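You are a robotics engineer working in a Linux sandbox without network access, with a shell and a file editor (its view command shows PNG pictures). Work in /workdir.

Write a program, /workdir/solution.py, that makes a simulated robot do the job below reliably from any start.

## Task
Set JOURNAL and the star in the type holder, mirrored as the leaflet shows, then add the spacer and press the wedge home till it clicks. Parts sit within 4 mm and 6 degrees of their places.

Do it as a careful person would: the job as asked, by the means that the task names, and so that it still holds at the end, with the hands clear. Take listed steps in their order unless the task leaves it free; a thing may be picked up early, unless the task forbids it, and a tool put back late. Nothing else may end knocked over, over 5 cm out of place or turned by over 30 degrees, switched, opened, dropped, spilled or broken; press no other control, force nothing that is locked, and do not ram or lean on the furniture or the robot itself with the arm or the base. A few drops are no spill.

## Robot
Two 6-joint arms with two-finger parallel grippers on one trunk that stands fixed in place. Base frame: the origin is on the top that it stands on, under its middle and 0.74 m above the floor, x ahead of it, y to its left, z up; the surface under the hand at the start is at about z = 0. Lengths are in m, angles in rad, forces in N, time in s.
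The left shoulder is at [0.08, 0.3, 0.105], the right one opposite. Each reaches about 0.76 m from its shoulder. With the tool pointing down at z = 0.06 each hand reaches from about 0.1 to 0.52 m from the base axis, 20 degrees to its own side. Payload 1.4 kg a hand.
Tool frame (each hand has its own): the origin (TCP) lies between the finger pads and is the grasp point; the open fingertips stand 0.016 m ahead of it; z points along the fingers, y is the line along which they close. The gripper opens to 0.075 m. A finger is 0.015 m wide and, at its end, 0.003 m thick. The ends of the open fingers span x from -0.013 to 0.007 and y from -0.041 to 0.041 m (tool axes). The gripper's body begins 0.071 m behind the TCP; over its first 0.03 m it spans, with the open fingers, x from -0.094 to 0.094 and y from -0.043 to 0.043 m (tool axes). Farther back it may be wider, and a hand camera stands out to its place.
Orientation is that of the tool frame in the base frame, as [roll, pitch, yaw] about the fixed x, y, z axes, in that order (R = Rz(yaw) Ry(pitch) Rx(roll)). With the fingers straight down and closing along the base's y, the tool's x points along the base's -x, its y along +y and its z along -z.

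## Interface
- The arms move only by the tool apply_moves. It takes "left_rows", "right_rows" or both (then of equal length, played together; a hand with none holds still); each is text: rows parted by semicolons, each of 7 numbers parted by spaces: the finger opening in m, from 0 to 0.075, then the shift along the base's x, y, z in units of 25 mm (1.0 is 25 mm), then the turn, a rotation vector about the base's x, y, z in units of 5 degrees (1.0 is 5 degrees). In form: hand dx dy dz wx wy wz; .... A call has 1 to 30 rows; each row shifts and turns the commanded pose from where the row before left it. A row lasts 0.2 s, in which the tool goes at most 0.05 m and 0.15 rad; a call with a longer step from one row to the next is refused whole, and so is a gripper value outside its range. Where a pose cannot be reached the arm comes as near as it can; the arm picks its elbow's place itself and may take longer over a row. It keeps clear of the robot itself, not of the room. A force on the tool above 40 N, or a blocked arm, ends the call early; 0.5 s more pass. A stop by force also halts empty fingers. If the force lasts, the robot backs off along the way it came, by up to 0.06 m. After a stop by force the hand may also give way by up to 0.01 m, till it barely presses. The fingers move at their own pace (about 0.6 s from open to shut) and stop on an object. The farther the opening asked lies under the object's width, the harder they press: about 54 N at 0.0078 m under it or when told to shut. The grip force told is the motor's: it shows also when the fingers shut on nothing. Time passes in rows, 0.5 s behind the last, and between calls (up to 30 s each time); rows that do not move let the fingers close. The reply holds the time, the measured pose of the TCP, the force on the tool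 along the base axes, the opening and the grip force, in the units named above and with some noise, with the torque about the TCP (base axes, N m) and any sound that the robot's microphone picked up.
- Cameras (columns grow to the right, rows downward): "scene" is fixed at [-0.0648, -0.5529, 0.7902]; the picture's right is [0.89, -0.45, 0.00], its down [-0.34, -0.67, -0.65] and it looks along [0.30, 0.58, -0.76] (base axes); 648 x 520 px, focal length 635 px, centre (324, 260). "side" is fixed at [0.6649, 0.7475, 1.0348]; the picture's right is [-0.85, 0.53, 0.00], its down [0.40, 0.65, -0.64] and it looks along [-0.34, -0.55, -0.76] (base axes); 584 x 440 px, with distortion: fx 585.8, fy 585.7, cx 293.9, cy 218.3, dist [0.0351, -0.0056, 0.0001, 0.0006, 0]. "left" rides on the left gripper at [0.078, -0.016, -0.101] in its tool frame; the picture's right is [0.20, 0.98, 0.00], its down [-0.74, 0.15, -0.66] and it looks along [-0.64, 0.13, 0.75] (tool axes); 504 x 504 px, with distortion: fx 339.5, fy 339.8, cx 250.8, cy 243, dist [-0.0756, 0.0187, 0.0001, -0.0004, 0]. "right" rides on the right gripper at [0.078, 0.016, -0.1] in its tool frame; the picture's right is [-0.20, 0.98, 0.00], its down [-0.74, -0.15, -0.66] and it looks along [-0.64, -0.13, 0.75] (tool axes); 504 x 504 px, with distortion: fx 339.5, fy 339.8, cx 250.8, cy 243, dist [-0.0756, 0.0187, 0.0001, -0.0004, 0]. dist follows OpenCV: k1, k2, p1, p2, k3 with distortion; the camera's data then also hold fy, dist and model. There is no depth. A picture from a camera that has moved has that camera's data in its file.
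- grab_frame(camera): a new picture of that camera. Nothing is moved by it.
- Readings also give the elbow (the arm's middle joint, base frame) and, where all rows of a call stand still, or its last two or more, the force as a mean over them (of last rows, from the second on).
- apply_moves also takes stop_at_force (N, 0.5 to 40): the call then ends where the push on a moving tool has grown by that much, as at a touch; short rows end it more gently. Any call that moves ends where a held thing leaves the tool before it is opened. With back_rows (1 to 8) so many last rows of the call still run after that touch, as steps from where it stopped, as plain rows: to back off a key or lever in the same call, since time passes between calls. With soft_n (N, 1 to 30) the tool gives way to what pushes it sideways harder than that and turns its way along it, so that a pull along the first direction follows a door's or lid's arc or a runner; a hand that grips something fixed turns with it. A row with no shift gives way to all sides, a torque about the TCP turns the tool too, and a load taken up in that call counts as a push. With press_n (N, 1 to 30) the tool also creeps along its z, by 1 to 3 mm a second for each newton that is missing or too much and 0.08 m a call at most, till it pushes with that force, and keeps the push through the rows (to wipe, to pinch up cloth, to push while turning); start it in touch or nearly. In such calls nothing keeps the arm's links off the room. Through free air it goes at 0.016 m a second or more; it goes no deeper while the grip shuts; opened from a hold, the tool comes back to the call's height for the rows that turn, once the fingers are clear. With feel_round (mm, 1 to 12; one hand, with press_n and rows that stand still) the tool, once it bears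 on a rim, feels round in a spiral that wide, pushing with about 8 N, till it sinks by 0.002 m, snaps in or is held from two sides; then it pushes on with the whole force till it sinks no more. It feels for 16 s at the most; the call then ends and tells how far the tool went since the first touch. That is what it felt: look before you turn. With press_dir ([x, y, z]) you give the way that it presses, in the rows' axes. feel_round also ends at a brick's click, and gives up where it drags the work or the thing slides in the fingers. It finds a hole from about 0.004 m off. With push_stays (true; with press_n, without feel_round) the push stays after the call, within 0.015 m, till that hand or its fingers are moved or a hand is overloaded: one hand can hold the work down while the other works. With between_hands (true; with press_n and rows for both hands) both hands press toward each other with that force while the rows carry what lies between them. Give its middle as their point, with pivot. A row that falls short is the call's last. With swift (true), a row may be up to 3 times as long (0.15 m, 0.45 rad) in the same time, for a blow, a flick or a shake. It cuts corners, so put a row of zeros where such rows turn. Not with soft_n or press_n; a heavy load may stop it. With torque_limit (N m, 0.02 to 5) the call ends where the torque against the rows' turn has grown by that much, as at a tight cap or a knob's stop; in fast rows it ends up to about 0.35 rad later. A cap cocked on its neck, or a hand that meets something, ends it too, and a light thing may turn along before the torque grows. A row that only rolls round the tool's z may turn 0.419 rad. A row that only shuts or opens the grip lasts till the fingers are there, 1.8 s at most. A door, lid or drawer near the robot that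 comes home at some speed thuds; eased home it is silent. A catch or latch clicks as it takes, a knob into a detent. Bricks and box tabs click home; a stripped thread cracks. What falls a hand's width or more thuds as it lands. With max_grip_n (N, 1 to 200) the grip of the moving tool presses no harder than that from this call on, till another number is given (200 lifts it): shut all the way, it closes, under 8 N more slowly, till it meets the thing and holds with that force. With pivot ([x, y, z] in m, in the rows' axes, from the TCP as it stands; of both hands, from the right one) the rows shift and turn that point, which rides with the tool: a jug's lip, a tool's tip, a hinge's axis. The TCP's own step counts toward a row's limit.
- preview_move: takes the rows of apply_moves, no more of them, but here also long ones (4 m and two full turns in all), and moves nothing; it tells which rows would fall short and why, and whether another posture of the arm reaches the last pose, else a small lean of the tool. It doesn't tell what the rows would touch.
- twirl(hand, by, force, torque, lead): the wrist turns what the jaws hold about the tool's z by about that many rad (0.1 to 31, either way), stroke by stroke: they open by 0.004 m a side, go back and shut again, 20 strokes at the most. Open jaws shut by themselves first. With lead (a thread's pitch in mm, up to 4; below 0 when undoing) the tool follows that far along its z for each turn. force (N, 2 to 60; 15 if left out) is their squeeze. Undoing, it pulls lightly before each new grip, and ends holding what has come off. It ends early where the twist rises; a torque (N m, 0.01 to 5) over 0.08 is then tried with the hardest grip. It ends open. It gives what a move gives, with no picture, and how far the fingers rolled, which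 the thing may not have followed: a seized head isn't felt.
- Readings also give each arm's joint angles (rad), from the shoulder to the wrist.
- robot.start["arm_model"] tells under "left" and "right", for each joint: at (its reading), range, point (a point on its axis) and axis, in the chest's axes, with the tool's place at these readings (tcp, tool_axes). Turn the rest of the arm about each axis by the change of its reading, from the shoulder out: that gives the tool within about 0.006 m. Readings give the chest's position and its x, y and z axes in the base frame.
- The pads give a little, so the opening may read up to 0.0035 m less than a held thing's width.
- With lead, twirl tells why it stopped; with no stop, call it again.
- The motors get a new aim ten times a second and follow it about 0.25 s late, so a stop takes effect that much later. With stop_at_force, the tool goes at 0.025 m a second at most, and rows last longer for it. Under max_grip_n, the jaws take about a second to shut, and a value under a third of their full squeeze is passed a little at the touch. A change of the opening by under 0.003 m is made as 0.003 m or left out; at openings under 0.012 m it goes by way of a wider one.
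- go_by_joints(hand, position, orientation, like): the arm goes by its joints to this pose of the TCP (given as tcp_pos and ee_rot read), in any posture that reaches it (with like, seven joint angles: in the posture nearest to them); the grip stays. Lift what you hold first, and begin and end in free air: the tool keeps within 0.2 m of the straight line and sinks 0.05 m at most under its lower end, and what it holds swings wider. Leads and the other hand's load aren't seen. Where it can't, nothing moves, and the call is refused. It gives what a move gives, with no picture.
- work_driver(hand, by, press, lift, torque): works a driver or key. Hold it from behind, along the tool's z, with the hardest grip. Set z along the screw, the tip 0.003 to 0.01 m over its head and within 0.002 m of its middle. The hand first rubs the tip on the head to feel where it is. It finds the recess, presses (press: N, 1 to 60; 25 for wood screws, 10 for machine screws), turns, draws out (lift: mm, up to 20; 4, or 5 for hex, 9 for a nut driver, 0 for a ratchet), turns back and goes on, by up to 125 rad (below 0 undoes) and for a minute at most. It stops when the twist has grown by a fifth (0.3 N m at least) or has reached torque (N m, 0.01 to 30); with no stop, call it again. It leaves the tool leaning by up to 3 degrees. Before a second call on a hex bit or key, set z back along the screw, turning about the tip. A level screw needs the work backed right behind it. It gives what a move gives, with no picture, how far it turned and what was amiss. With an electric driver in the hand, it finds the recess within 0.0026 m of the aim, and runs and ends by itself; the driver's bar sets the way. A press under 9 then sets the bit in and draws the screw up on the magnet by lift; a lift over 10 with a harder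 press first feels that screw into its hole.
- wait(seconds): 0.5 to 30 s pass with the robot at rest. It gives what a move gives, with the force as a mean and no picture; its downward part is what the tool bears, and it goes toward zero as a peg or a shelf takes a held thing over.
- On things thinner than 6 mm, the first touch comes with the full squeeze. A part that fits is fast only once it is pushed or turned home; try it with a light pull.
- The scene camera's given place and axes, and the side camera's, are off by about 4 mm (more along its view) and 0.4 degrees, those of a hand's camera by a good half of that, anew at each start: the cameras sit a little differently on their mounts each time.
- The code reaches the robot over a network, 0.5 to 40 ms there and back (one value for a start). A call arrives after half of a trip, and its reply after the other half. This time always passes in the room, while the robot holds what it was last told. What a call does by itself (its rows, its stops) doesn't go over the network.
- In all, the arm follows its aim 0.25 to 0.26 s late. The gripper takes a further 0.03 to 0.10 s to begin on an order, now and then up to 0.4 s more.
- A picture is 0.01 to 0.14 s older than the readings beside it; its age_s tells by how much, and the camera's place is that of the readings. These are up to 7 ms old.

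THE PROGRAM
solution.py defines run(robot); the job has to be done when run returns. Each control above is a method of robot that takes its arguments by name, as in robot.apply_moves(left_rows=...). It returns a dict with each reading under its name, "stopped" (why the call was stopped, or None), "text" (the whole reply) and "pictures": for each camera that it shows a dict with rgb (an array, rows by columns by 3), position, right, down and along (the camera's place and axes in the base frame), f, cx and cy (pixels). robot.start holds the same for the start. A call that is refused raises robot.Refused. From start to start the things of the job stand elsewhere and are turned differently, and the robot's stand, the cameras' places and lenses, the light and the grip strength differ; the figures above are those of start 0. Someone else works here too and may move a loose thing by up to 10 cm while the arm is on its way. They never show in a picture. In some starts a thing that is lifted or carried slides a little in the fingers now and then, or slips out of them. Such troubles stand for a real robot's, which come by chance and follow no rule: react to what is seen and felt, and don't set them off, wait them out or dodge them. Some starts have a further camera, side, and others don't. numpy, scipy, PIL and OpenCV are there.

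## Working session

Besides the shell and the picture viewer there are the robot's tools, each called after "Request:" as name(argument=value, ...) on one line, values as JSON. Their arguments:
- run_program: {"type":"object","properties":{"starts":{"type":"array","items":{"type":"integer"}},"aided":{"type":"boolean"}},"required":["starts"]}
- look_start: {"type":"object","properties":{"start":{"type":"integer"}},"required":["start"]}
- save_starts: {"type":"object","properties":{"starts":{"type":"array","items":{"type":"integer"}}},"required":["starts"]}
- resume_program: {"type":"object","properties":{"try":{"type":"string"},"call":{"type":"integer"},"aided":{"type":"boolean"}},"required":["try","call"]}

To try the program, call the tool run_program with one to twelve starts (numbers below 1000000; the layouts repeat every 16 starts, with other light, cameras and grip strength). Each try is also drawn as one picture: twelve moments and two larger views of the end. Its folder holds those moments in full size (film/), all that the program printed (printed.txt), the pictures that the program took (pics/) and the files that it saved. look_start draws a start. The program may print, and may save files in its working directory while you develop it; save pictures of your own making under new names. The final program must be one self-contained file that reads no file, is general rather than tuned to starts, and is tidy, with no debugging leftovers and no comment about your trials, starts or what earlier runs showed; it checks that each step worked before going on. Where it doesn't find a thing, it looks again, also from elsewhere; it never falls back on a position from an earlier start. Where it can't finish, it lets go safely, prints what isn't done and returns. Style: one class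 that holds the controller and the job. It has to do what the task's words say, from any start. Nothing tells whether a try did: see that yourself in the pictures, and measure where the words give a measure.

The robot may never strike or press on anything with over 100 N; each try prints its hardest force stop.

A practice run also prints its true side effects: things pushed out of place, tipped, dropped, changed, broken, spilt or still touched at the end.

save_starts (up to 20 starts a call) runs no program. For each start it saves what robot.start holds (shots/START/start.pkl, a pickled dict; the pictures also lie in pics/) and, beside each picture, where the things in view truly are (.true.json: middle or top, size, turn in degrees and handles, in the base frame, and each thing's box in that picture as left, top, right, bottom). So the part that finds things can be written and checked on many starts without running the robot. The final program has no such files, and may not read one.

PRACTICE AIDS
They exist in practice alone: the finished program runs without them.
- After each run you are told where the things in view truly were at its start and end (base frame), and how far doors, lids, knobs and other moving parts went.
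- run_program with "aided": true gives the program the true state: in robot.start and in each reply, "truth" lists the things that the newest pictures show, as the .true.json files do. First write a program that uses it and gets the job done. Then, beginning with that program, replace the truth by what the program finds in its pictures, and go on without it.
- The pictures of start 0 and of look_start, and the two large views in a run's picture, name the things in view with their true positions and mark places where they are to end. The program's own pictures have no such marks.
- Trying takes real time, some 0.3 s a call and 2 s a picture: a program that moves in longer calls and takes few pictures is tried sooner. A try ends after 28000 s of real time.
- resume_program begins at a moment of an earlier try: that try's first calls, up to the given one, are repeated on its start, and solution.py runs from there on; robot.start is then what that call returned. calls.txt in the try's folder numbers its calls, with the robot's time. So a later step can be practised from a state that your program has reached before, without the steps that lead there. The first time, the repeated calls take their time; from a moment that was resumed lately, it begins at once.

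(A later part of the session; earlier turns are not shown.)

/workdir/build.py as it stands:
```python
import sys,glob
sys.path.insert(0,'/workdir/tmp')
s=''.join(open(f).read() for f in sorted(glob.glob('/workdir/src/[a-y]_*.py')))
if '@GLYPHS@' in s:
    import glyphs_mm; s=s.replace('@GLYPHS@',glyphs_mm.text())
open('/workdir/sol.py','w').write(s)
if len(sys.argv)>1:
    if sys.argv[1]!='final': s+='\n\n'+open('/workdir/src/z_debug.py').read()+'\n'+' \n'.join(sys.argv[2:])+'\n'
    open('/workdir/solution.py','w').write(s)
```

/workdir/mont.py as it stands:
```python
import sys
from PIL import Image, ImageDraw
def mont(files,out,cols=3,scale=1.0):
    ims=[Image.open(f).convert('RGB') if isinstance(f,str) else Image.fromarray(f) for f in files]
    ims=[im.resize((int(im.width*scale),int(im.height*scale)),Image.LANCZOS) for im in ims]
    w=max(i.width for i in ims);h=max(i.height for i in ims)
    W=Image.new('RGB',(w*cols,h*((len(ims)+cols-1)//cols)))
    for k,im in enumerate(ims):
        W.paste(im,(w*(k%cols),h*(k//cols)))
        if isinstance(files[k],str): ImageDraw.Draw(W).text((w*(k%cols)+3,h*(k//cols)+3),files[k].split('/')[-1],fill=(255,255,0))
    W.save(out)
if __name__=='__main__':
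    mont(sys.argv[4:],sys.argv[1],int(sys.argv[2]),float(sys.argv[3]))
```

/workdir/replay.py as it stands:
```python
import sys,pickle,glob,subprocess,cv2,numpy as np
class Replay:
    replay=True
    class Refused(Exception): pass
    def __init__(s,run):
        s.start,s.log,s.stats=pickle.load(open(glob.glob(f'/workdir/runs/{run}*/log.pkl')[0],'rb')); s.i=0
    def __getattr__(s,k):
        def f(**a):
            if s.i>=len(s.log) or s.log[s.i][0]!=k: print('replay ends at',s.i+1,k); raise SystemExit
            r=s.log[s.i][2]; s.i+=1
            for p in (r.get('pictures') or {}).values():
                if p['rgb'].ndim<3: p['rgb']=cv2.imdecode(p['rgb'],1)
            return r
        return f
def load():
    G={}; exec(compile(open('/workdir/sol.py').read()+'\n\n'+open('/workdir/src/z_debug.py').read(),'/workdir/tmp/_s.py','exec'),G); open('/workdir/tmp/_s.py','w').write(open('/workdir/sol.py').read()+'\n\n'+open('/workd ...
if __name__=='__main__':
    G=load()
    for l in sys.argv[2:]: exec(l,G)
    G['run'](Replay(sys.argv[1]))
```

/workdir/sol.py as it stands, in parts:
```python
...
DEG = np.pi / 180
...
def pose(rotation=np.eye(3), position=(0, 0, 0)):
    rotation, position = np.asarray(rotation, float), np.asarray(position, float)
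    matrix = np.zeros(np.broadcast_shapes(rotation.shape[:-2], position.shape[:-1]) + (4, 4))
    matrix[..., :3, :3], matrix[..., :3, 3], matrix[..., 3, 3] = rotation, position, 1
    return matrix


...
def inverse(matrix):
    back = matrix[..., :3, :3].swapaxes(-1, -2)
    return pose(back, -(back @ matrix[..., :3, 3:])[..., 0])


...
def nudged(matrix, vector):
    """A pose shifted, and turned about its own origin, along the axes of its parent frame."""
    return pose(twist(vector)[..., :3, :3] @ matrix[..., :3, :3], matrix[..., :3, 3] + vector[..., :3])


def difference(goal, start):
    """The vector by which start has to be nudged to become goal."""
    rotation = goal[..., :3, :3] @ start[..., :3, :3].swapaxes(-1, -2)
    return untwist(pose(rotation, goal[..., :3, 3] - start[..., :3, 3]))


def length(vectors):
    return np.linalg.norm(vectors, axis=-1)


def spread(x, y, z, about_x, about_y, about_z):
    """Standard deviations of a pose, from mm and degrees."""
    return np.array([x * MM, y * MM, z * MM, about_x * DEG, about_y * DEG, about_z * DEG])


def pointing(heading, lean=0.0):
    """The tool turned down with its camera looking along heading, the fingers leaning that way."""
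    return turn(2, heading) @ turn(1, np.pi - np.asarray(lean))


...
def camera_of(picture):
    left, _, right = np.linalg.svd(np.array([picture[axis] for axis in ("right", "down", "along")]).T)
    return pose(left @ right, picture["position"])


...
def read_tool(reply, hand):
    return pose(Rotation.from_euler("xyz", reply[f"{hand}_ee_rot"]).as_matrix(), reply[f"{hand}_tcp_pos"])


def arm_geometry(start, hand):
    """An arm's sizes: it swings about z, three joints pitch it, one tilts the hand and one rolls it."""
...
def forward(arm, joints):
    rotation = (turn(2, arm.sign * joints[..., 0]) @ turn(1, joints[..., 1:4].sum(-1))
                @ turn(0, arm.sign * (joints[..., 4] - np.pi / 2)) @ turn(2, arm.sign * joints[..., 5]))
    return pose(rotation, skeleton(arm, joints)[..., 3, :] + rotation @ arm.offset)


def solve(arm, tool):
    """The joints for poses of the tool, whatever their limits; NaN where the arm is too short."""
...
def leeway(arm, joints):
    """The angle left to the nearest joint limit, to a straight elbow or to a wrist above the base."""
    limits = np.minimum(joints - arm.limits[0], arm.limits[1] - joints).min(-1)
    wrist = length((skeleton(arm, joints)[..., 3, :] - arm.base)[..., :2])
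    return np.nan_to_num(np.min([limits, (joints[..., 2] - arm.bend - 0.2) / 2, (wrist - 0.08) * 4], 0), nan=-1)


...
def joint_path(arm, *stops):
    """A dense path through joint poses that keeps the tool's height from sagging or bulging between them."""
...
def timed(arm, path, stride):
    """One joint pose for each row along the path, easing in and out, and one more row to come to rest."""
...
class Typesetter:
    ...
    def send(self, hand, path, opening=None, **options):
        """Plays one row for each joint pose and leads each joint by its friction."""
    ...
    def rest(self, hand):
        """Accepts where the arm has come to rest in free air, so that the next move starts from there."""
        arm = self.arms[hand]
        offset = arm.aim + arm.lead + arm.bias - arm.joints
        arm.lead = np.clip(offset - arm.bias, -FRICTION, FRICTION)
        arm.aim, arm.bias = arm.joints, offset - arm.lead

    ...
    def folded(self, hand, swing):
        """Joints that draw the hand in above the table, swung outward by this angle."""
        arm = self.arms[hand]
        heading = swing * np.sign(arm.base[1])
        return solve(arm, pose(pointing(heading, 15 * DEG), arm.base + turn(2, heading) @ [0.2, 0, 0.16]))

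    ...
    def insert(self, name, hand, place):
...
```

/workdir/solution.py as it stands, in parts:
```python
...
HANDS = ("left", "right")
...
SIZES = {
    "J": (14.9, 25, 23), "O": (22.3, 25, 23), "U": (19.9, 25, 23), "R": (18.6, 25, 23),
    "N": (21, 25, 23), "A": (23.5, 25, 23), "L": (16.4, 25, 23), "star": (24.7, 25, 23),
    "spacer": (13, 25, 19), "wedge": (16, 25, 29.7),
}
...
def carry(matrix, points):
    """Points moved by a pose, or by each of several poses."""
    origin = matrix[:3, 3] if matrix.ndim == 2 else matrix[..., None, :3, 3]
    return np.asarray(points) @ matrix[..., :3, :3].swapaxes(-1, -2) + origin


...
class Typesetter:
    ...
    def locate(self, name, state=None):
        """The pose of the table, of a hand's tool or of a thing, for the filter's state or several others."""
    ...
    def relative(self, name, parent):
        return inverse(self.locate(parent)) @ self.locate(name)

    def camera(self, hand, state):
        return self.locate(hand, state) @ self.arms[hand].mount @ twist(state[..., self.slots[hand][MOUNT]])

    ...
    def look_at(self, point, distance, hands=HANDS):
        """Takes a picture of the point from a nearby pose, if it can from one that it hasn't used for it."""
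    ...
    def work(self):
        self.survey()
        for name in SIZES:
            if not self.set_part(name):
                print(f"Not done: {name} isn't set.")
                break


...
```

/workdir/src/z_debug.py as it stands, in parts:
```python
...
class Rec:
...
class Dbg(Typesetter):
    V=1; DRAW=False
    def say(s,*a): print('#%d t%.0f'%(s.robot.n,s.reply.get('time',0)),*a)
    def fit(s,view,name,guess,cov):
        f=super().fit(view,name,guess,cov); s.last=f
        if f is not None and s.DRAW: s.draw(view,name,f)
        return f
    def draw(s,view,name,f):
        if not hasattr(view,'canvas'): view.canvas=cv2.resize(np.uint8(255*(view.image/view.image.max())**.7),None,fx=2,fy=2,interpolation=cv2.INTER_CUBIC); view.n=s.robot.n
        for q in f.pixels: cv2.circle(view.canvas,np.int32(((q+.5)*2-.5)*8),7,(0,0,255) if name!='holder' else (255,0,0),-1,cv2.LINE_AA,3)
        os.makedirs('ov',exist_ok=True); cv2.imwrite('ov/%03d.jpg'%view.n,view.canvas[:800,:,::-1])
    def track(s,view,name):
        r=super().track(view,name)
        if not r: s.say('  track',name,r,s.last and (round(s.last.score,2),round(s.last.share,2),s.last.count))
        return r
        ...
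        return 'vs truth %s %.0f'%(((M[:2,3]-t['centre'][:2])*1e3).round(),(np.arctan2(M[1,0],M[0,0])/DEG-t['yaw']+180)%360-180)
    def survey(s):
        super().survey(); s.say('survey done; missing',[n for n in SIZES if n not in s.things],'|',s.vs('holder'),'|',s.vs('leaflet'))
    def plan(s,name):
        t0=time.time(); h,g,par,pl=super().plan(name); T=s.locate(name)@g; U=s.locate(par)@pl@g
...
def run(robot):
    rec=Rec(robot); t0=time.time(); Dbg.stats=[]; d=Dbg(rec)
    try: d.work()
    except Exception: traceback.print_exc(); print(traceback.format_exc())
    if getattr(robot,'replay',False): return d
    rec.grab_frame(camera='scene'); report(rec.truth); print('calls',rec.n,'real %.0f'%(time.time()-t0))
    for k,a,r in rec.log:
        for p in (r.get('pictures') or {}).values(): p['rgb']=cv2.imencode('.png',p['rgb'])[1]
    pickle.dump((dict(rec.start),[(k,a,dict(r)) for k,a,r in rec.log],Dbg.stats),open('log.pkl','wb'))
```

View /workdir/tmp/m.png

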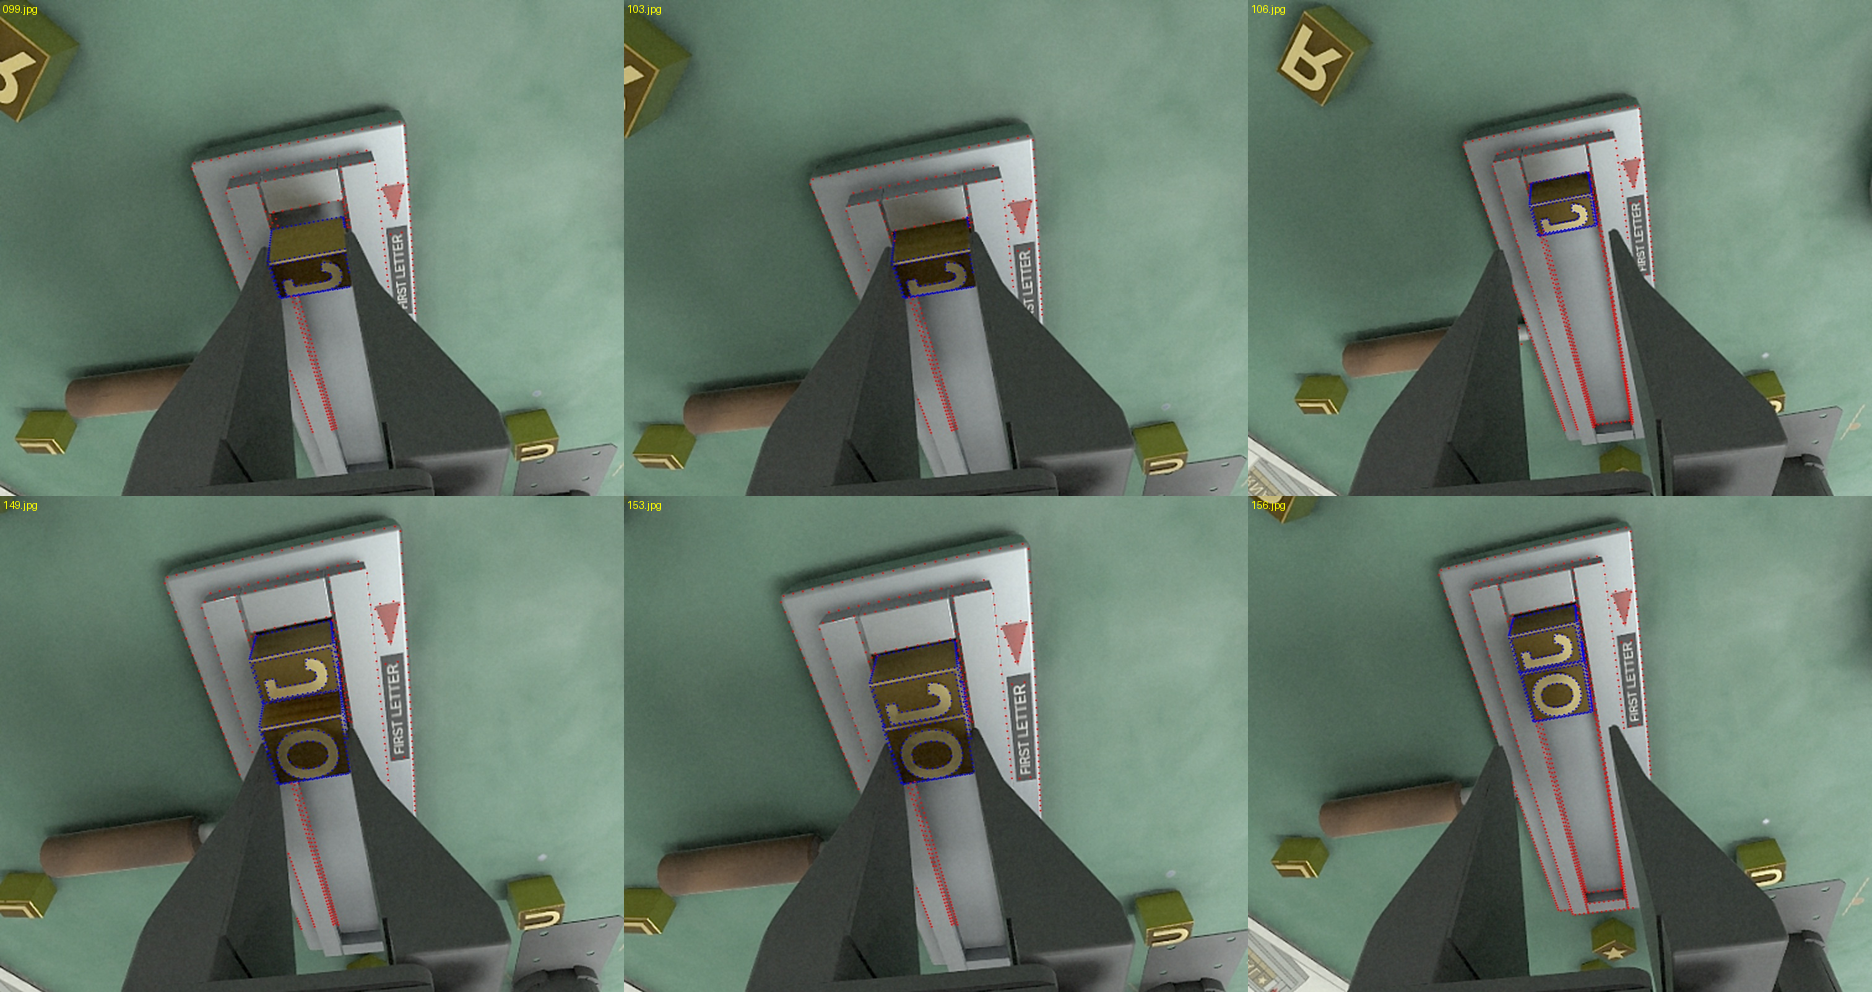

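```bash
cd /workdir && cat > tmp/fr.py <<'E'
import sys; sys.path.insert(0,'/workdir')
import replay,numpy as np
G=replay.load(); globals().update(G)
R=replay.Replay(sys.argv[1]); hand='right'; arm=arm_geometry(R.start,hand)
cmd=read_tool(R.start,hand); mount=inverse(cmd)@camera_of(R.start['pictures'][hand])
pq=pc=None
for i,(k,a,r) in enumerate(R.log):
    if k=='apply_moves' and hand+'_rows' in a:
        rows=np.array([x.split() for x in a[hand+'_rows'].split(';')],float)
        for row in rows: cmd=nudged(cmd,row[1:]*spread(25,25,25,5,5,5))
        c=solve(arm,cmd); q=solve(arm,read_tool(r,hand))
        if pq is not None and i>int(sys.argv[2]): print(i+1,'%.1f'%r['time'],len(rows),'dc',((c-pc)/DEG).round(2),'dq',((q-pq)/DEG).round(2),'lag',((c-q)/DEG).round(2))
        pq,pc=q,c
    elif k=='grab_frame' and a['camera']==hand and i>int(sys.argv[2]):
        q=solve(arm,camera_of(r['pictures'][hand])@inverse(mount)); print('   pic creep',((q-pq)/DEG).round(2))
print([ (t['name'],t['centre'],t['size'],t['yaw']) for t in R.log[-1][2].get('truth',[])])
E
python3 tmp/fr.py 009_start0 122
```

```text
Traceback (most recent call last):
  File "/workdir/tmp/fr.py", line 4, in <module>
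    R=replay.Replay(sys.argv[1]); hand='right'; arm=arm_geometry(R.start,hand)
  File "/workdir/replay.py", line 6, in __init__
    s.start,s.log,s.stats=pickle.load(open(glob.glob(f'/workdir/runs/{run}*/log.pkl')[0],'rb')); s.i=0
                                           ~~~~~~~~~~~~~~~~~~~~~~~~~~~~~~~~~~~~~~~~~~^^^
IndexError: list index out of range
```

```bash
cd /workdir && ls runs/009_start0 runs/008*; tail -12 solution.py; head -30 runs/009_start0/calls.txt | cut -c1-250; ls runs/009_start0/pics | head; ls runs
```

```text
runs/008_start0:
calls.txt
film
film.png
pics
printed.txt
solution.py

runs/009_start0:
calls.txt
film
film.png
ov
pics
printed.txt
solution.py
    rec.grab_frame(camera='scene'); report(rec.truth); print('calls',rec.n,'real %.0f'%(time.time()-t0))
    for k,a,r in rec.log:
        for p in (r.get('pictures') or {}).values(): p['rgb']=cv2.imencode('.png',p['rgb'])[1]
    pickle.dump((dict(rec.start),[(k,a,dict(r)) for k,a,r in rec.log],Dbg.stats),open('log.pkl','wb'))

Dbg.V=2 
Dbg.DRAW=True 
SIZES_ALL=dict(SIZES) 
def _w(s): 
    s.survey() 
    for n in 'JO': s.set_part(n) 
Dbg.work=_w
1 2.0 s apply_moves
2 3.1 s apply_moves
3 3.1 s grab_frame
4 4.3 s apply_moves
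5 4.3 s grab_frame
6 6.5 s apply_moves
7 7.7 s apply_moves
8 7.7 s grab_frame
9 8.8 s apply_moves
10 8.9 s grab_frame
11 10.3 s apply_moves
12 11.6 s apply_moves
13 11.6 s grab_frame
14 11.7 s grab_frame
15 14.5 s apply_moves
16 17.2 s apply_moves
17 17.2 s grab_frame
18 17.3 s grab_frame
19 24.0 s apply_moves
20 24.0 s grab_frame
21 28.2 s apply_moves
22 28.2 s grab_frame
23 35.4 s apply_moves
24 36.9 s apply_moves
25 42.2 s apply_moves
26 42.2 s grab_frame
27 45.7 s apply_moves
28 45.7 s grab_frame
29 53.1 s apply_moves
30 54.0 s apply_moves
000_left.json
000_left.png
000_right.json
000_right.png
000_scene.json
000_scene.png
000_side.json
000_side.png
003_left.json
003_left.png
002_start1
003_start0
004_start0
005_start0
006_start0
006_start15
006_start8
007_start0
007_start13
007_start22
007_start4
007_start5
007_start9
008_start0
009_start0
```

```bash
cd /workdir && tail -4 runs/009_start0/calls.txt; diff runs/009_start0/solution.py solution.py && echo same; tail -c 600 runs/009_start0/printed.txt; cat runs/008_start0/printed.txt | tail -20 | cut -c1-200; ls -la runs/009_start0 runs/007_start0
```

```text
153 216.1 s grab_frame
154 217.4 s apply_moves
155 219.1 s apply_moves
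156 219.2 s grab_frame
same
.5  0.2 -0.  -0. ] range -0.6%
#153 t216   fuse r holder sc 0.73 n346 odd 2 [-0.2 -0.5 -0.   0.2 -0.1  0.1] range 0.1%
#153 t216   fuse r J sc 0.75 n153 odd 3 [ 0.   0.1 -0.9 -0.3  0.2 -0. ] range -1.8%
#153 t216   held O [-0.7 -0.4  3.6  0.1 -0.   0.2] F [-1.2, 1.6, 0.4]
#156 t219   fuse r holder sc 0.73 n678 odd 2 [ 0.1  0.9 -0.3 -0.3  0.1 -0.3] range -0.1%
#156 t219   fuse r J sc 0.78 n199 odd 6 [-0.   0.4 -2.1  0.1  0.3 -0.1] range -3.0%
#156 t219   fuse r O sc 0.72 n205 odd 6 [ 0.5  2.1  0.1 -0.5 -0.1  0.3] range -2.6%
#156 t219 SET O [-2.8  0.1  0.1  0.1 -0.  -0.2] vs truth [-5. -6.] -1
   step (0, 0, -0.004) [ 0.07  1.07 -2.2 ]
   step (0, 0, -0.004) [-0.33  0.77 -1.6 ]
   step (0.001, 0, 0) [-0.93  1.27 -0.6 ]
   step (0, -0.001, 0) [-0.33  1.37  0.2 ]
   step (0, 0, -0.008) [-0.13  1.37  0.8 ]
   step (0.003, 0.003, 0) [ 0.27  1.57 -0.1 ]
   wait [ 0.37  1.67 -0.1 ]
right t 62.5 at [ 0.49 -0.21  0.08] err [ 0.1 -1.3 -5.7] [-0.04 -0.34  0.26] F [-5.0, -0.7, -1.5] g 0.075 0.1 None ['right hand out of reach, approached as far as the arm can: row 2 (row 2: joint 4 at
arrive [-0.47  3.03 -4.1 ] [ 0.31  0.39  0.45 -0.23 -0.18  0.56]
 down15 [-1.97  3.33 -6.1 ] [ 0.28  0.04  1.41 -0.94 -0.22  0.53]
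   settle [ 0.23 -1.47  1.8 ] [-0.07  0.11 -0.55  0.46  0.29 -0.16]
   settle [0.33 1.83 1.2 ] [ 0.19 -0.23  0.03  0.02 -0.16  0.33]
   settle [-0.67 -1.17 -1.9 ] [-0.11 -0.09  0.57 -0.51  0.09 -0.49]
   step (0, 0, -0.004) [-0.17 -1.77 -0.1 ]
   step (0, 0, -0.004) [-1.17 -1.87 -0.1 ]
   step (0.001, 0, 0) [ 0.33 -1.47  0.8 ]
   step (0, -0.001, 0) [ 0.93 -1.57  0.9 ]
   step (0, 0, -0.008) [-0.57 -1.77  0.3 ]
   step (0.003, 0.003, 0) [ 0.13 -1.77  1.  ]
   wait [ 0.23 -1.77  1.1 ]
runs/007_start0:
total 23080
drwxr-xr-x  4 agent agent     4096 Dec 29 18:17 .
drwxr-xr-x 17 agent agent     4096 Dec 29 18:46 ..
-rw-r--r--  1 agent agent     1319 Jan  1  1970 calls.txt
drwxr-xr-x  2 agent agent     4096 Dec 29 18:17 film
-rw-r--r--  1 agent agent  1103488 Jan  1  1970 film.png
-rw-r--r--  1 agent agent 22498446 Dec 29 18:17 log.pkl
drwxr-xr-x  2 agent agent     4096 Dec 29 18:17 pics
-rw-r--r--  1 agent agent        0 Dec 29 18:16 printed.txt
-rw-r--r--  1 agent agent     6244 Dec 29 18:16 solution.py

runs/009_start0:
total 1284
drwxr-xr-x  5 agent agent    4096 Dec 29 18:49 .
drwxr-xr-x 17 agent agent    4096 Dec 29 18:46 ..
-rw-r--r--  1 agent agent    3508 Jan  1  1970 calls.txt
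drwxr-xr-x  2 agent agent    4096 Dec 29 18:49 film
-rw-r--r--  1 agent agent 1198030 Jan  1  1970 film.png
drwxr-xr-x  2 agent agent    4096 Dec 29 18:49 ov
drwxr-xr-x  2 agent agent    4096 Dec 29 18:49 pics
-rw-r--r--  1 agent agent    8466 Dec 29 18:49 printed.txt
-rw-r--r--  1 agent agent   77267 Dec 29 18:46 solution.py
```

```bash
cd /workdir && python3 - <<'E'
import re
s=open('src/z_debug.py').read()
s=s.replace("if getattr(robot,'replay',False): return d","if type(robot).__name__=='Replay': return d")
s=s.replace("    V=1; DRAW=False\n","""    V=1; DRAW=False; RESUME=None; AFTER=None
    def keep(s):
        if type(s.robot.r).__name__=='Replay': return
        os.makedirs('ck',exist_ok=True); d={k:v for k,v in vars(s).items() if k not in('robot','models','last')}; d['reply']={k:v for k,v in s.reply.items() if k!='pictures'}
        pickle.dump(d,open('ck/%d.pkl'%s.robot.n,'wb'))
    def set_part(s,name):
        s.keep(); return super().set_part(name)
""")
s=s.replace("""    def survey(s):
        super().survey();""","""    def survey(s):
        if s.RESUME: return
        super().survey();""")
s=s.replace("""    rec=Rec(robot); t0=time.time(); Dbg.stats=[]; d=Dbg(rec)
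    try: d.work()
""","""    rec=Rec(robot); t0=time.time(); Dbg.stats=[]
    if Dbg.RESUME:
        ru,rec.n=Dbg.RESUME; rec.start=pickle.load(open('/workdir/runs/%s/start.pkl'%ru,'rb')); d=Dbg(rec); vars(d).update(pickle.load(open('/workdir/runs/%s/ck/%d.pkl'%(ru,rec.n),'rb')))
    else: d=Dbg(rec)
    if type(robot).__name__!='Replay': pickle.dump(dict(rec.start),open('start.pkl','wb'))
    try:
        d.work(); d.keep()
        if Dbg.AFTER: Dbg.AFTER(d)
""")
s=s.replace("    pickle.dump((dict(rec.start),[(k,a,dict(r)) for k,a,r in rec.log],Dbg.stats),open('log.pkl','wb'))","    pickle.dump((dict(rec.start),[(k,a,dict(r)) for k,a,r in rec.log],Dbg.stats),open('log.pkl','wb'))")
open('src/z_debug.py','w').write(s)
E
cat > tmp/x_orbit.py <<'E'
def _w(s):
    s.survey()
    for n in list(SIZES)[:9]:
        if not s.set_part(n): break
def _orbit(s):
    s.say('ORBIT')
    for x in (0.05,-0.05):
        for hand in HANDS:
            for _ in range(5):
                v=s.look_at(carry(s.locate('holder'),[x,0,0.03]),0.17,[hand])
                if v is None: break
                s.track(v,'holder'); s.say('orbit',hand,(inverse(s.locate('holder'))@s.camera(hand,s.state))[:3,3].round(3))
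                VIEWS.append((s.robot.n,hand,v.picture,inverse(s.locate('holder'))@s.camera(hand,s.state),{n:s.relative(n,'holder') for n in s.things},v.solids,v.open))
    pickle.dump(VIEWS,open('views.pkl','wb'))
VIEWS=[]
Dbg.work=_w; Dbg.AFTER=_orbit
E
python3 build.py dbg "Dbg.V=1" "Dbg.DRAW=True" "$(cat tmp/x_orbit.py)"; python3 -c "import ast;ast.parse(open('solution.py').read())"
```

```text
(no output)
```

Request:
run_program(starts=[0], aided=true)

```text
start 0: the program ran to its end; ended at 88 s after 48 calls; force stops 0; side effects: none; picture: runs/010_start0/film.png
truly, at the start (base frame, m): type holder middle [0.257, 0.054, 0.012], turned -92.0 degrees; brass letter middle [0.274, -0.348, 0.012], turned 154.0 degrees; brass letter middle [0.395, -0.204, 0.012], turned -131.0 degrees; brass letter middle [0.097, 0.151, 0.012], turned -86.0 degrees; brass letter middle [0.27, -0.106, 0.012], turned -58.0 degrees; brass letter middle [0.231, 0.29, 0.012], turned -155.0 degrees; brass letter middle [0.414, 0.325, 0.012], turned 175.0 degrees; brass letter middle [0.396, 0.077, 0.012], turned -102.0 degrees; brass star middle [0.207, 0.226, 0.012], turned 34.0 degrees; silver spacer middle [0.121, -0.18, 0.01], turned -124.0 degrees; red wedge middle [0.291, -0.281, 0.008], turned -13.0 degrees; leaflet middle [0.604, 0.085, 0.133], turned -84.0 degrees
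truly, at the end (base frame, m): type holder middle [0.257, 0.054, 0.012], turned -92.0 degrees; brass letter middle [0.274, -0.348, 0.012], turned 154.0 degrees; brass letter middle [0.395, -0.204, 0.012], turned -131.0 degrees; brass letter middle [0.097, 0.151, 0.012], turned -86.0 degrees; brass letter middle [0.27, -0.106, 0.012], turned -58.0 degrees; brass letter middle [0.231, 0.29, 0.012], turned -155.0 degrees; brass letter middle [0.414, 0.325, 0.012], turned 175.0 degrees; brass letter middle [0.396, 0.077, 0.012], turned -102.0 degrees; brass star middle [0.207, 0.226, 0.012], turned 34.0 degrees; silver spacer middle [0.121, -0.18, 0.01], turned -124.0 degrees; red wedge middle [0.291, -0.281, 0.008], turned -13.0 degrees
()
    ~~~~~~~~^^
  File "solution.py", line 1396, in survey
    super().survey(); s.say('survey done; missing',[n for n in SIZES if n not in s.things],'|',s.vs('holder'),'|',s.vs('leaflet'))
    ~~~~~~~~~~~~~~^^
  File "solution.py", line 1121, in survey
    self.follow_hints(list(SIZES))
    ~~~~~~~~~~~~~~~~~^^^^^^^^^^^^^
  File "solution.py", line 1133, in follow_hints
    view = self.look_at(spot + 0.012 * UP, 0.21)
  File "solution.py", line 1048, in look_at
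    self.travel(hand, joints, WIDE_OPEN)
    ~~~~~~~~~~~^^^^^^^^^^^^^^^^^^^^^^^^^
  File "solution.py", line 925, in travel
    self.follow(hand, goal, opening)
    ~~~~~~~~~~~^^^^^^^^^^^^^^^^^^^^^
  File "solution.py", line 949, in follow
    self.send(hand, timed(arm, path, 0.028 if load else 0.04), opening)
    ~~~~~~~~~^^^^^^^^^^^^^^^^^^^^^^^^^^^^^^^^^^^^^^^^^^^^^^^^^^^^^^^^^^
  File "solution.py", line 881, in send
    raise RuntimeError(f"the {hand} arm stopped: {stopped}")
RuntimeError: the right arm stopped: a pose was out of reach
Traceback (most recent call last):
  File "solution.py", line 1425, in run
    d.work(); d.keep()
    ~~~~~~^^
  File "solution.py", line 1437, in _w
    s.survey()
    ~~~~~~~~^^
  File "solution.py", line 1396, in survey
    super().survey(); s.say('survey done; missing',[n for n in SIZES if n not in s.things],'|',s.vs('holder'),'|',s.vs('leaflet'))
    ~~~~~~~~~~~~~~^^
  File "solution.py", line 1121, in survey
    self.follow_hints(list(SIZES))
    ~~~~~~~~~~~~~~~~~^^^^^^^^^^^^^
  File "solution.py", line 1133, in follow_hints
    view = self.look_at(spot + 0.012 * UP, 0.21)
  File "solution.py", line 1048, in look_at
    self.travel(hand, joints, WIDE_OPEN)
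    ~~~~~~~~~~~^^^^^^^^^^^^^^^^^^^^^^^^^
  File "solution.py", line 925, in travel
    self.follow(hand, goal, opening)
    ~~~~~~~~~~~^^^^^^^^^^^^^^^^^^^^^
  File "solution.py", line 949, in follow
    self.send(hand, timed(arm, path, 0.028 if load else 0.04), opening)
    ~~~~~~~~~^^^^^^^^^^^^^^^^^^^^^^^^^^^^^^^^^^^^^^^^^^^^^^^^^^^^^^^^^^
  File "solution.py", line 881, in send
    raise RuntimeError(f"the {hand} arm stopped: {stopped}")
RuntimeError: the right arm stopped: a pose was out of reach

TRUTH J [312, 90, -14] y-114 t0 | O [182, 206, -14] y-39 t0 | U [-140, -104, -14] y6 t0 | R [130, 78, -14] y34 t0 | N [-244, 25, -14] y-63 t0 | A [-263, 206, -14] y-93 t0 | L [6, 197, -14] y-10 t0 | star [-115, 3, -14] y126 t0 | spacer [313, -69, -14] y-32 t0 | wedge [423, 105, -21] y79 t90
calls 48 real 56
```

```bash
cd /workdir && head -30 runs/010_start0/printed.txt | cut -c1-420; python3 - <<'E'
import replay,numpy as np
G=replay.load(); globals().update(G)
R=replay.Replay('010'); hand='right'; arm=arm_geometry(R.start,hand)
k,a,r=R.log[46]; print(k,a); print(r['text']); print(arm.limits/DEG)
E
```

```text
#32 t58  identify brass [0.274, -0.356] d0.21 J vs truth [-6. -5.] -2
#32 t58  identify red [0.29, -0.288] d0.21 wedge vs truth [-5. -6.] -63
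#36 t61  identify brass [0.387, -0.211] d0.20 O vs truth [-7. -6.] -2
#38 t63  identify brass [0.263, -0.113] d0.20 R vs truth [-6. -7.] -2
#40 t65  identify grey [0.116, -0.186] d0.21 spacer vs truth [-5. -6.] 177
   #47 apply_moves None ["right hand out of reach, approached as far as the arm can: row 5 (row 5: the arm would meet the robot's body; short by 0.008 m and 0.052 rad)"]
Traceback (most recent call last):
  File "solution.py", line 1425, in run
    d.work(); d.keep()
    ~~~~~~^^
  File "solution.py", line 1437, in _w
    s.survey()
    ~~~~~~~~^^
  File "solution.py", line 1396, in survey
    super().survey(); s.say('survey done; missing',[n for n in SIZES if n not in s.things],'|',s.vs('holder'),'|',s.vs('leaflet'))
    ~~~~~~~~~~~~~~^^
  File "solution.py", line 1121, in survey
    self.follow_hints(list(SIZES))
    ~~~~~~~~~~~~~~~~~^^^^^^^^^^^^^
  File "solution.py", line 1133, in follow_hints
    view = self.look_at(spot + 0.012 * UP, 0.21)
  File "solution.py", line 1048, in look_at
    self.travel(hand, joints, WIDE_OPEN)
    ~~~~~~~~~~~^^^^^^^^^^^^^^^^^^^^^^^^^
  File "solution.py", line 925, in travel
    self.follow(hand, goal, opening)
    ~~~~~~~~~~~^^^^^^^^^^^^^^^^^^^^^
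  File "solution.py", line 949, in follow
    self.send(hand, timed(arm, path, 0.028 if load else 0.04), opening)
    ~~~~~~~~~^^^^^^^^^^^^^^^^^^^^^^^^^^^^^^^^^^^^^^^^^^^^^^^^^^^^^^^^^^
apply_moves {'right_rows': '0.07500 -0.12627 0.22494 0.03538 0.41996 -0.25019 0.59236;0.07500 -0.41519 0.22964 0.02245 0.51849 -0.28059 1.13796;0.07500 -0.48894 0.20087 0.01723 0.53709 -0.21791 1.13496;0.07500 -0.56315 0.15692 0.01711 0.56536 -0.15039 1.13238;0.07500 -0.63484 0.09681 0.01732 0.58502 -0.07793 1.12970;0.07500 -0.70095 0.02028 0.01757 0.59519 -0.00167 1.12707;0.07500 -0.75820 -0.07242 0.01780 0.59507 0.07710 1.12452;0.07500 -0.80317 -0.18040 0.01800 0.58403 0.15694 1.12205;0.07500 -0.41363 -0.13499 0.00946 0.28404 0.10821 0.56014;0.07500 0.00000 0.00000 0.00000 0.00000 0.00000 0.00000'}
time: 88.3
left_tcp_pos: [0.1291, 0.4893, 0.1607]
left_ee_rot: [3.14, 0.271, -1.918]
left_force: [0.7, 0.5, 0.0]
left_moment: [-0.01, -0.02, 0.02]
left_grip_width: 0.075
left_finger_force: 0.0
left_joint angles: [-1.218, -0.339, 0.0, 1.95, 1.26, 1.574, 0.003]
left_elbow: [0.037, 0.2359, 0.3542]
right_tcp_pos: [-0.0193, -0.1703, 0.1051]
right_ee_rot: [3.088, -0.174, -1.735]
right_force: [1.4, -0.2, -0.7]
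right_moment: [-0.06, -0.01, 0.03]
right_grip_width: 0.075
right_finger_force: 0.1
right_joint angles: [1.855, -0.201, 0.0, 2.129, 1.347, 1.447, 0.445]
right_elbow: [0.0688, -0.3309, 0.364]
right hand out of reach, approached as far as the arm can: row 5 (row 5: the arm would meet the robot's body; short by 0.008 m and 0.052 rad)
right joints allow a turn about the tool's z of: [1.571, 0.0]
chest position: [-0.0001, 0.0001, 0.1054]
chest axes: [[1.0, 0.0, 0.0], [0.0, 1.0, 0.0], [0.0, 0.0, 1.0]]
[[-148.  -88.    2.  -88.    2. -118.]
 [ 173.  118.  175.   88.  178.  118.]]
```

```bash
cd /workdir && ls runs/010_start0/pics | grep -E "scene|side" | tr '\n' ' '; python3 mont.py tmp/m.png 2 1.4 runs/010_start0/pics/048_scene.png runs/010_start0/pics/017_side.png runs/010_start0/pics/018_side.png 2>&1 | tail -1; ls runs/010_start0/film
```

```text
000_scene.json 000_scene.png 000_side.json 000_side.png 015_scene.json 015_scene.png 016_side.json 016_side.png 020_scene.json 020_scene.png 021_side.json 021_side.png 060_scene.json 060_scene.png FileNotFoundError: [Errno 2] No such file or directory: 'runs/010_start0/pics/048_scene.png'
00_0s.png
01_7s.png
02_12s.png
03_17s.png
04_25s.png
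05_36s.png
06_54s.png
07_59s.png
08_76s.png
09_82s.png
10_88s.png
11_88s.png
```

```bash
cd /workdir && python3 mont.py tmp/m.png 2 1.4 runs/010_start0/pics/060_scene.png runs/010_start0/pics/021_side.png
```

```text
(no output)
```

View /workdir/tmp/m.png

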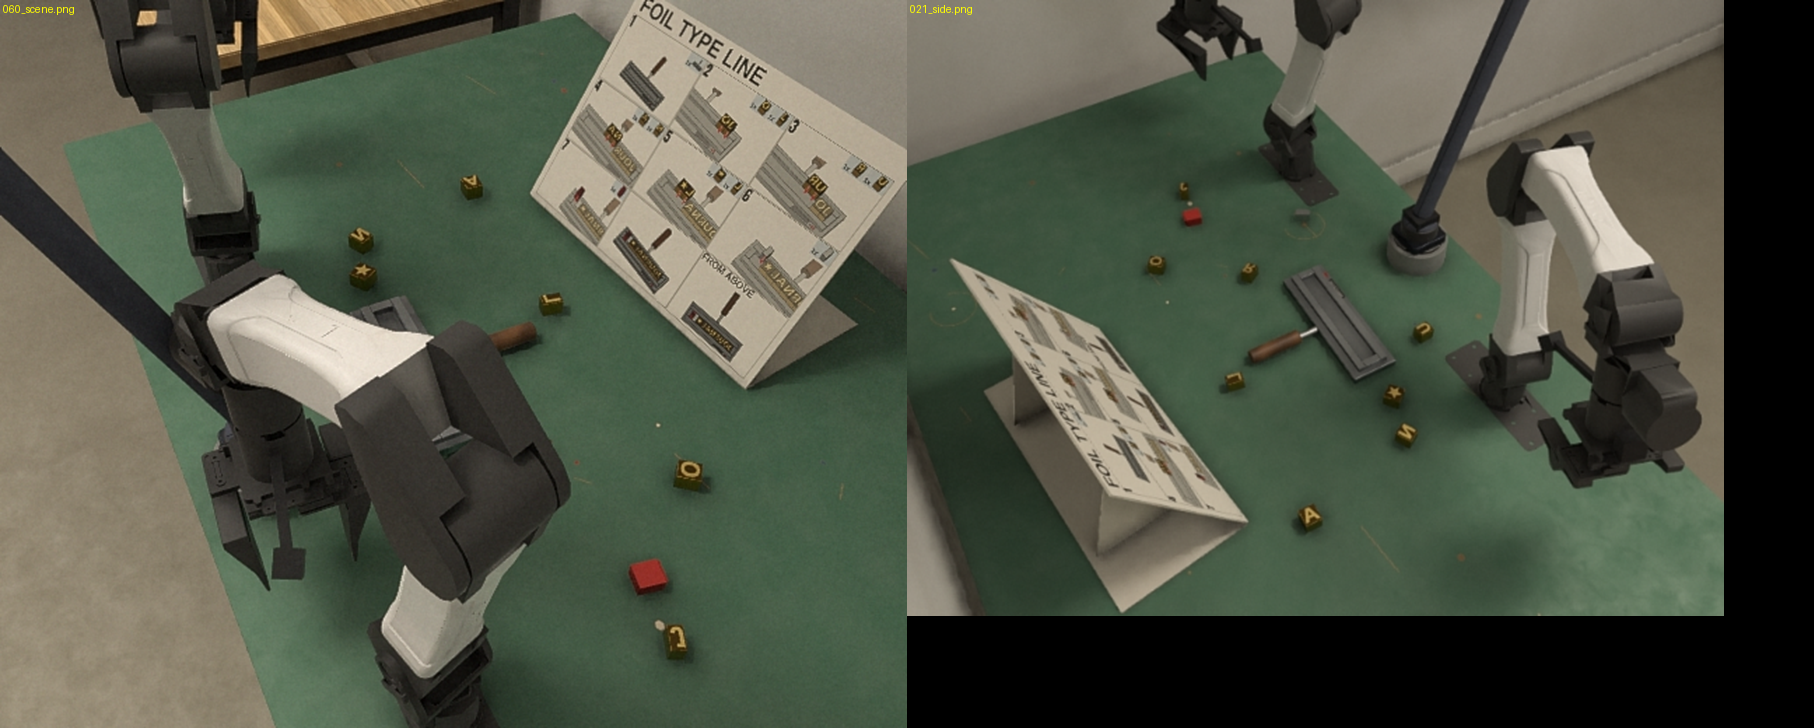

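```bash
cd /workdir && cat > tmp/x_oracle.py <<'E'
def _w(s):
    hand='right'; arm=s.arms[hand]; rng=np.random.default_rng(1); out=[]
    for h,a in s.arms.items():
        s.send(h, timed(a, joint_path(a, a.aim, s.folded(h, 70*DEG if h=='left' else 0)), 0.04)); s.rest(h)
    for k in range(260):
        while True:
            c=np.array([rng.uniform(-.14,.3),rng.uniform(-.5,.2),rng.uniform(.01,.16)])
            if length(c[:2])>.2 and length((c-arm.base)[:2])>.22: continue
            T=pose(pointing(rng.uniform(0,2*np.pi),rng.uniform(-45,52)*DEG),c); q=solve(arm,T)
            if leeway(arm,q)>.04: break
        path=joint_path(arm,arm.aim,q); 
        path=path[np.linspace(0,len(path)-1,min(len(path),30)).astype(int)]
        tools=np.concatenate([arm.command[None],forward(arm,path)]); st=difference(tools[1:],tools[:-1])/spread(25,25,25,5,5,5)
        try: r=s.robot.r.preview_move(right_rows=';'.join('0.045 '+' '.join('%.5f'%v for v in x) for x in st))
        except s.robot.Refused as e: print('refused',e); continue
        out.append((path,r['text']))
        if k<6: print(r['text'], list(r))
    pickle.dump(out,open('oracle.pkl','wb'))
Dbg.work=_w
E
python3 build.py dbg "$(cat tmp/x_oracle.py)"
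```

```text
(no output)
```

Request:
run_program(starts=[0])

```text
start 0: the program ran to its end; ended at 13 s after 263 calls; force stops 0; side effects: none; picture: runs/011_start0/film.png
truly, at the start (base frame, m): type holder middle [0.257, 0.054, 0.012], turned -92.0 degrees; brass letter middle [0.274, -0.348, 0.012], turned 154.0 degrees; brass letter middle [0.395, -0.204, 0.012], turned -131.0 degrees; brass letter middle [0.097, 0.151, 0.012], turned -86.0 degrees; brass letter middle [0.27, -0.106, 0.012], turned -58.0 degrees; brass letter middle [0.231, 0.29, 0.012], turned -155.0 degrees; brass letter middle [0.414, 0.325, 0.012], turned 175.0 degrees; brass letter middle [0.396, 0.077, 0.012], turned -102.0 degrees; brass star middle [0.207, 0.226, 0.012], turned 34.0 degrees; silver spacer middle [0.121, -0.18, 0.01], turned -124.0 degrees; red wedge middle [0.291, -0.281, 0.008], turned -13.0 degrees; leaflet middle [0.604, 0.085, 0.133], turned -84.0 degrees
truly, at the end (base frame, m): type holder middle [0.257, 0.054, 0.012], turned -92.0 degrees; brass letter middle [0.274, -0.348, 0.012], turned 154.0 degrees; brass letter middle [0.395, -0.204, 0.012], turned -131.0 degrees; brass letter middle [0.097, 0.151, 0.012], turned -86.0 degrees; brass letter middle [0.27, -0.106, 0.012], turned -58.0 degrees; brass letter middle [0.231, 0.29, 0.012], turned -155.0 degrees; brass letter middle [0.414, 0.325, 0.012], turned 175.0 degrees; brass letter middle [0.396, 0.077, 0.012], turned -102.0 degrees; brass star middle [0.207, 0.226, 0.012], turned 34.0 degrees; silver spacer middle [0.121, -0.18, 0.01], turned -124.0 degrees; red wedge middle [0.291, -0.281, 0.008], turned -13.0 degrees
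right hand would fall short: row 30 (row 30: the arm would meet the robot's body; short by 0.005 m and 0.0 rad; no clear posture reaches the last pose from here) ['stopped', 'text', 'right hand would fall short', 'pictures']
right hand would fall short: row 26, 27, 28, 29, 30 (row 26: the arm would meet the robot's body; short by 0.022 m and 0.105 rad; no clear posture reaches the last pose from here) ['stopped', 'text', 'right hand would fall short', 'pictures']
every row is in reach ['stopped', 'text', 'every row is in reach', 'pictures']
every row is in reach ['stopped', 'text', 'every row is in reach', 'pictures']
every row is in reach ['stopped', 'text', 'every row is in reach', 'pictures']
right hand would fall short: row 22, 23, 24, 25, 26, 27, 28, 29, 30 (row 22: the arm would meet the robot's body; short by 0.017 m and 0.017 rad; no clear posture reaches the last pose from here) ['stopped', 'text', 'right hand would fall short', 'pictures']
calls 3 real 27
```

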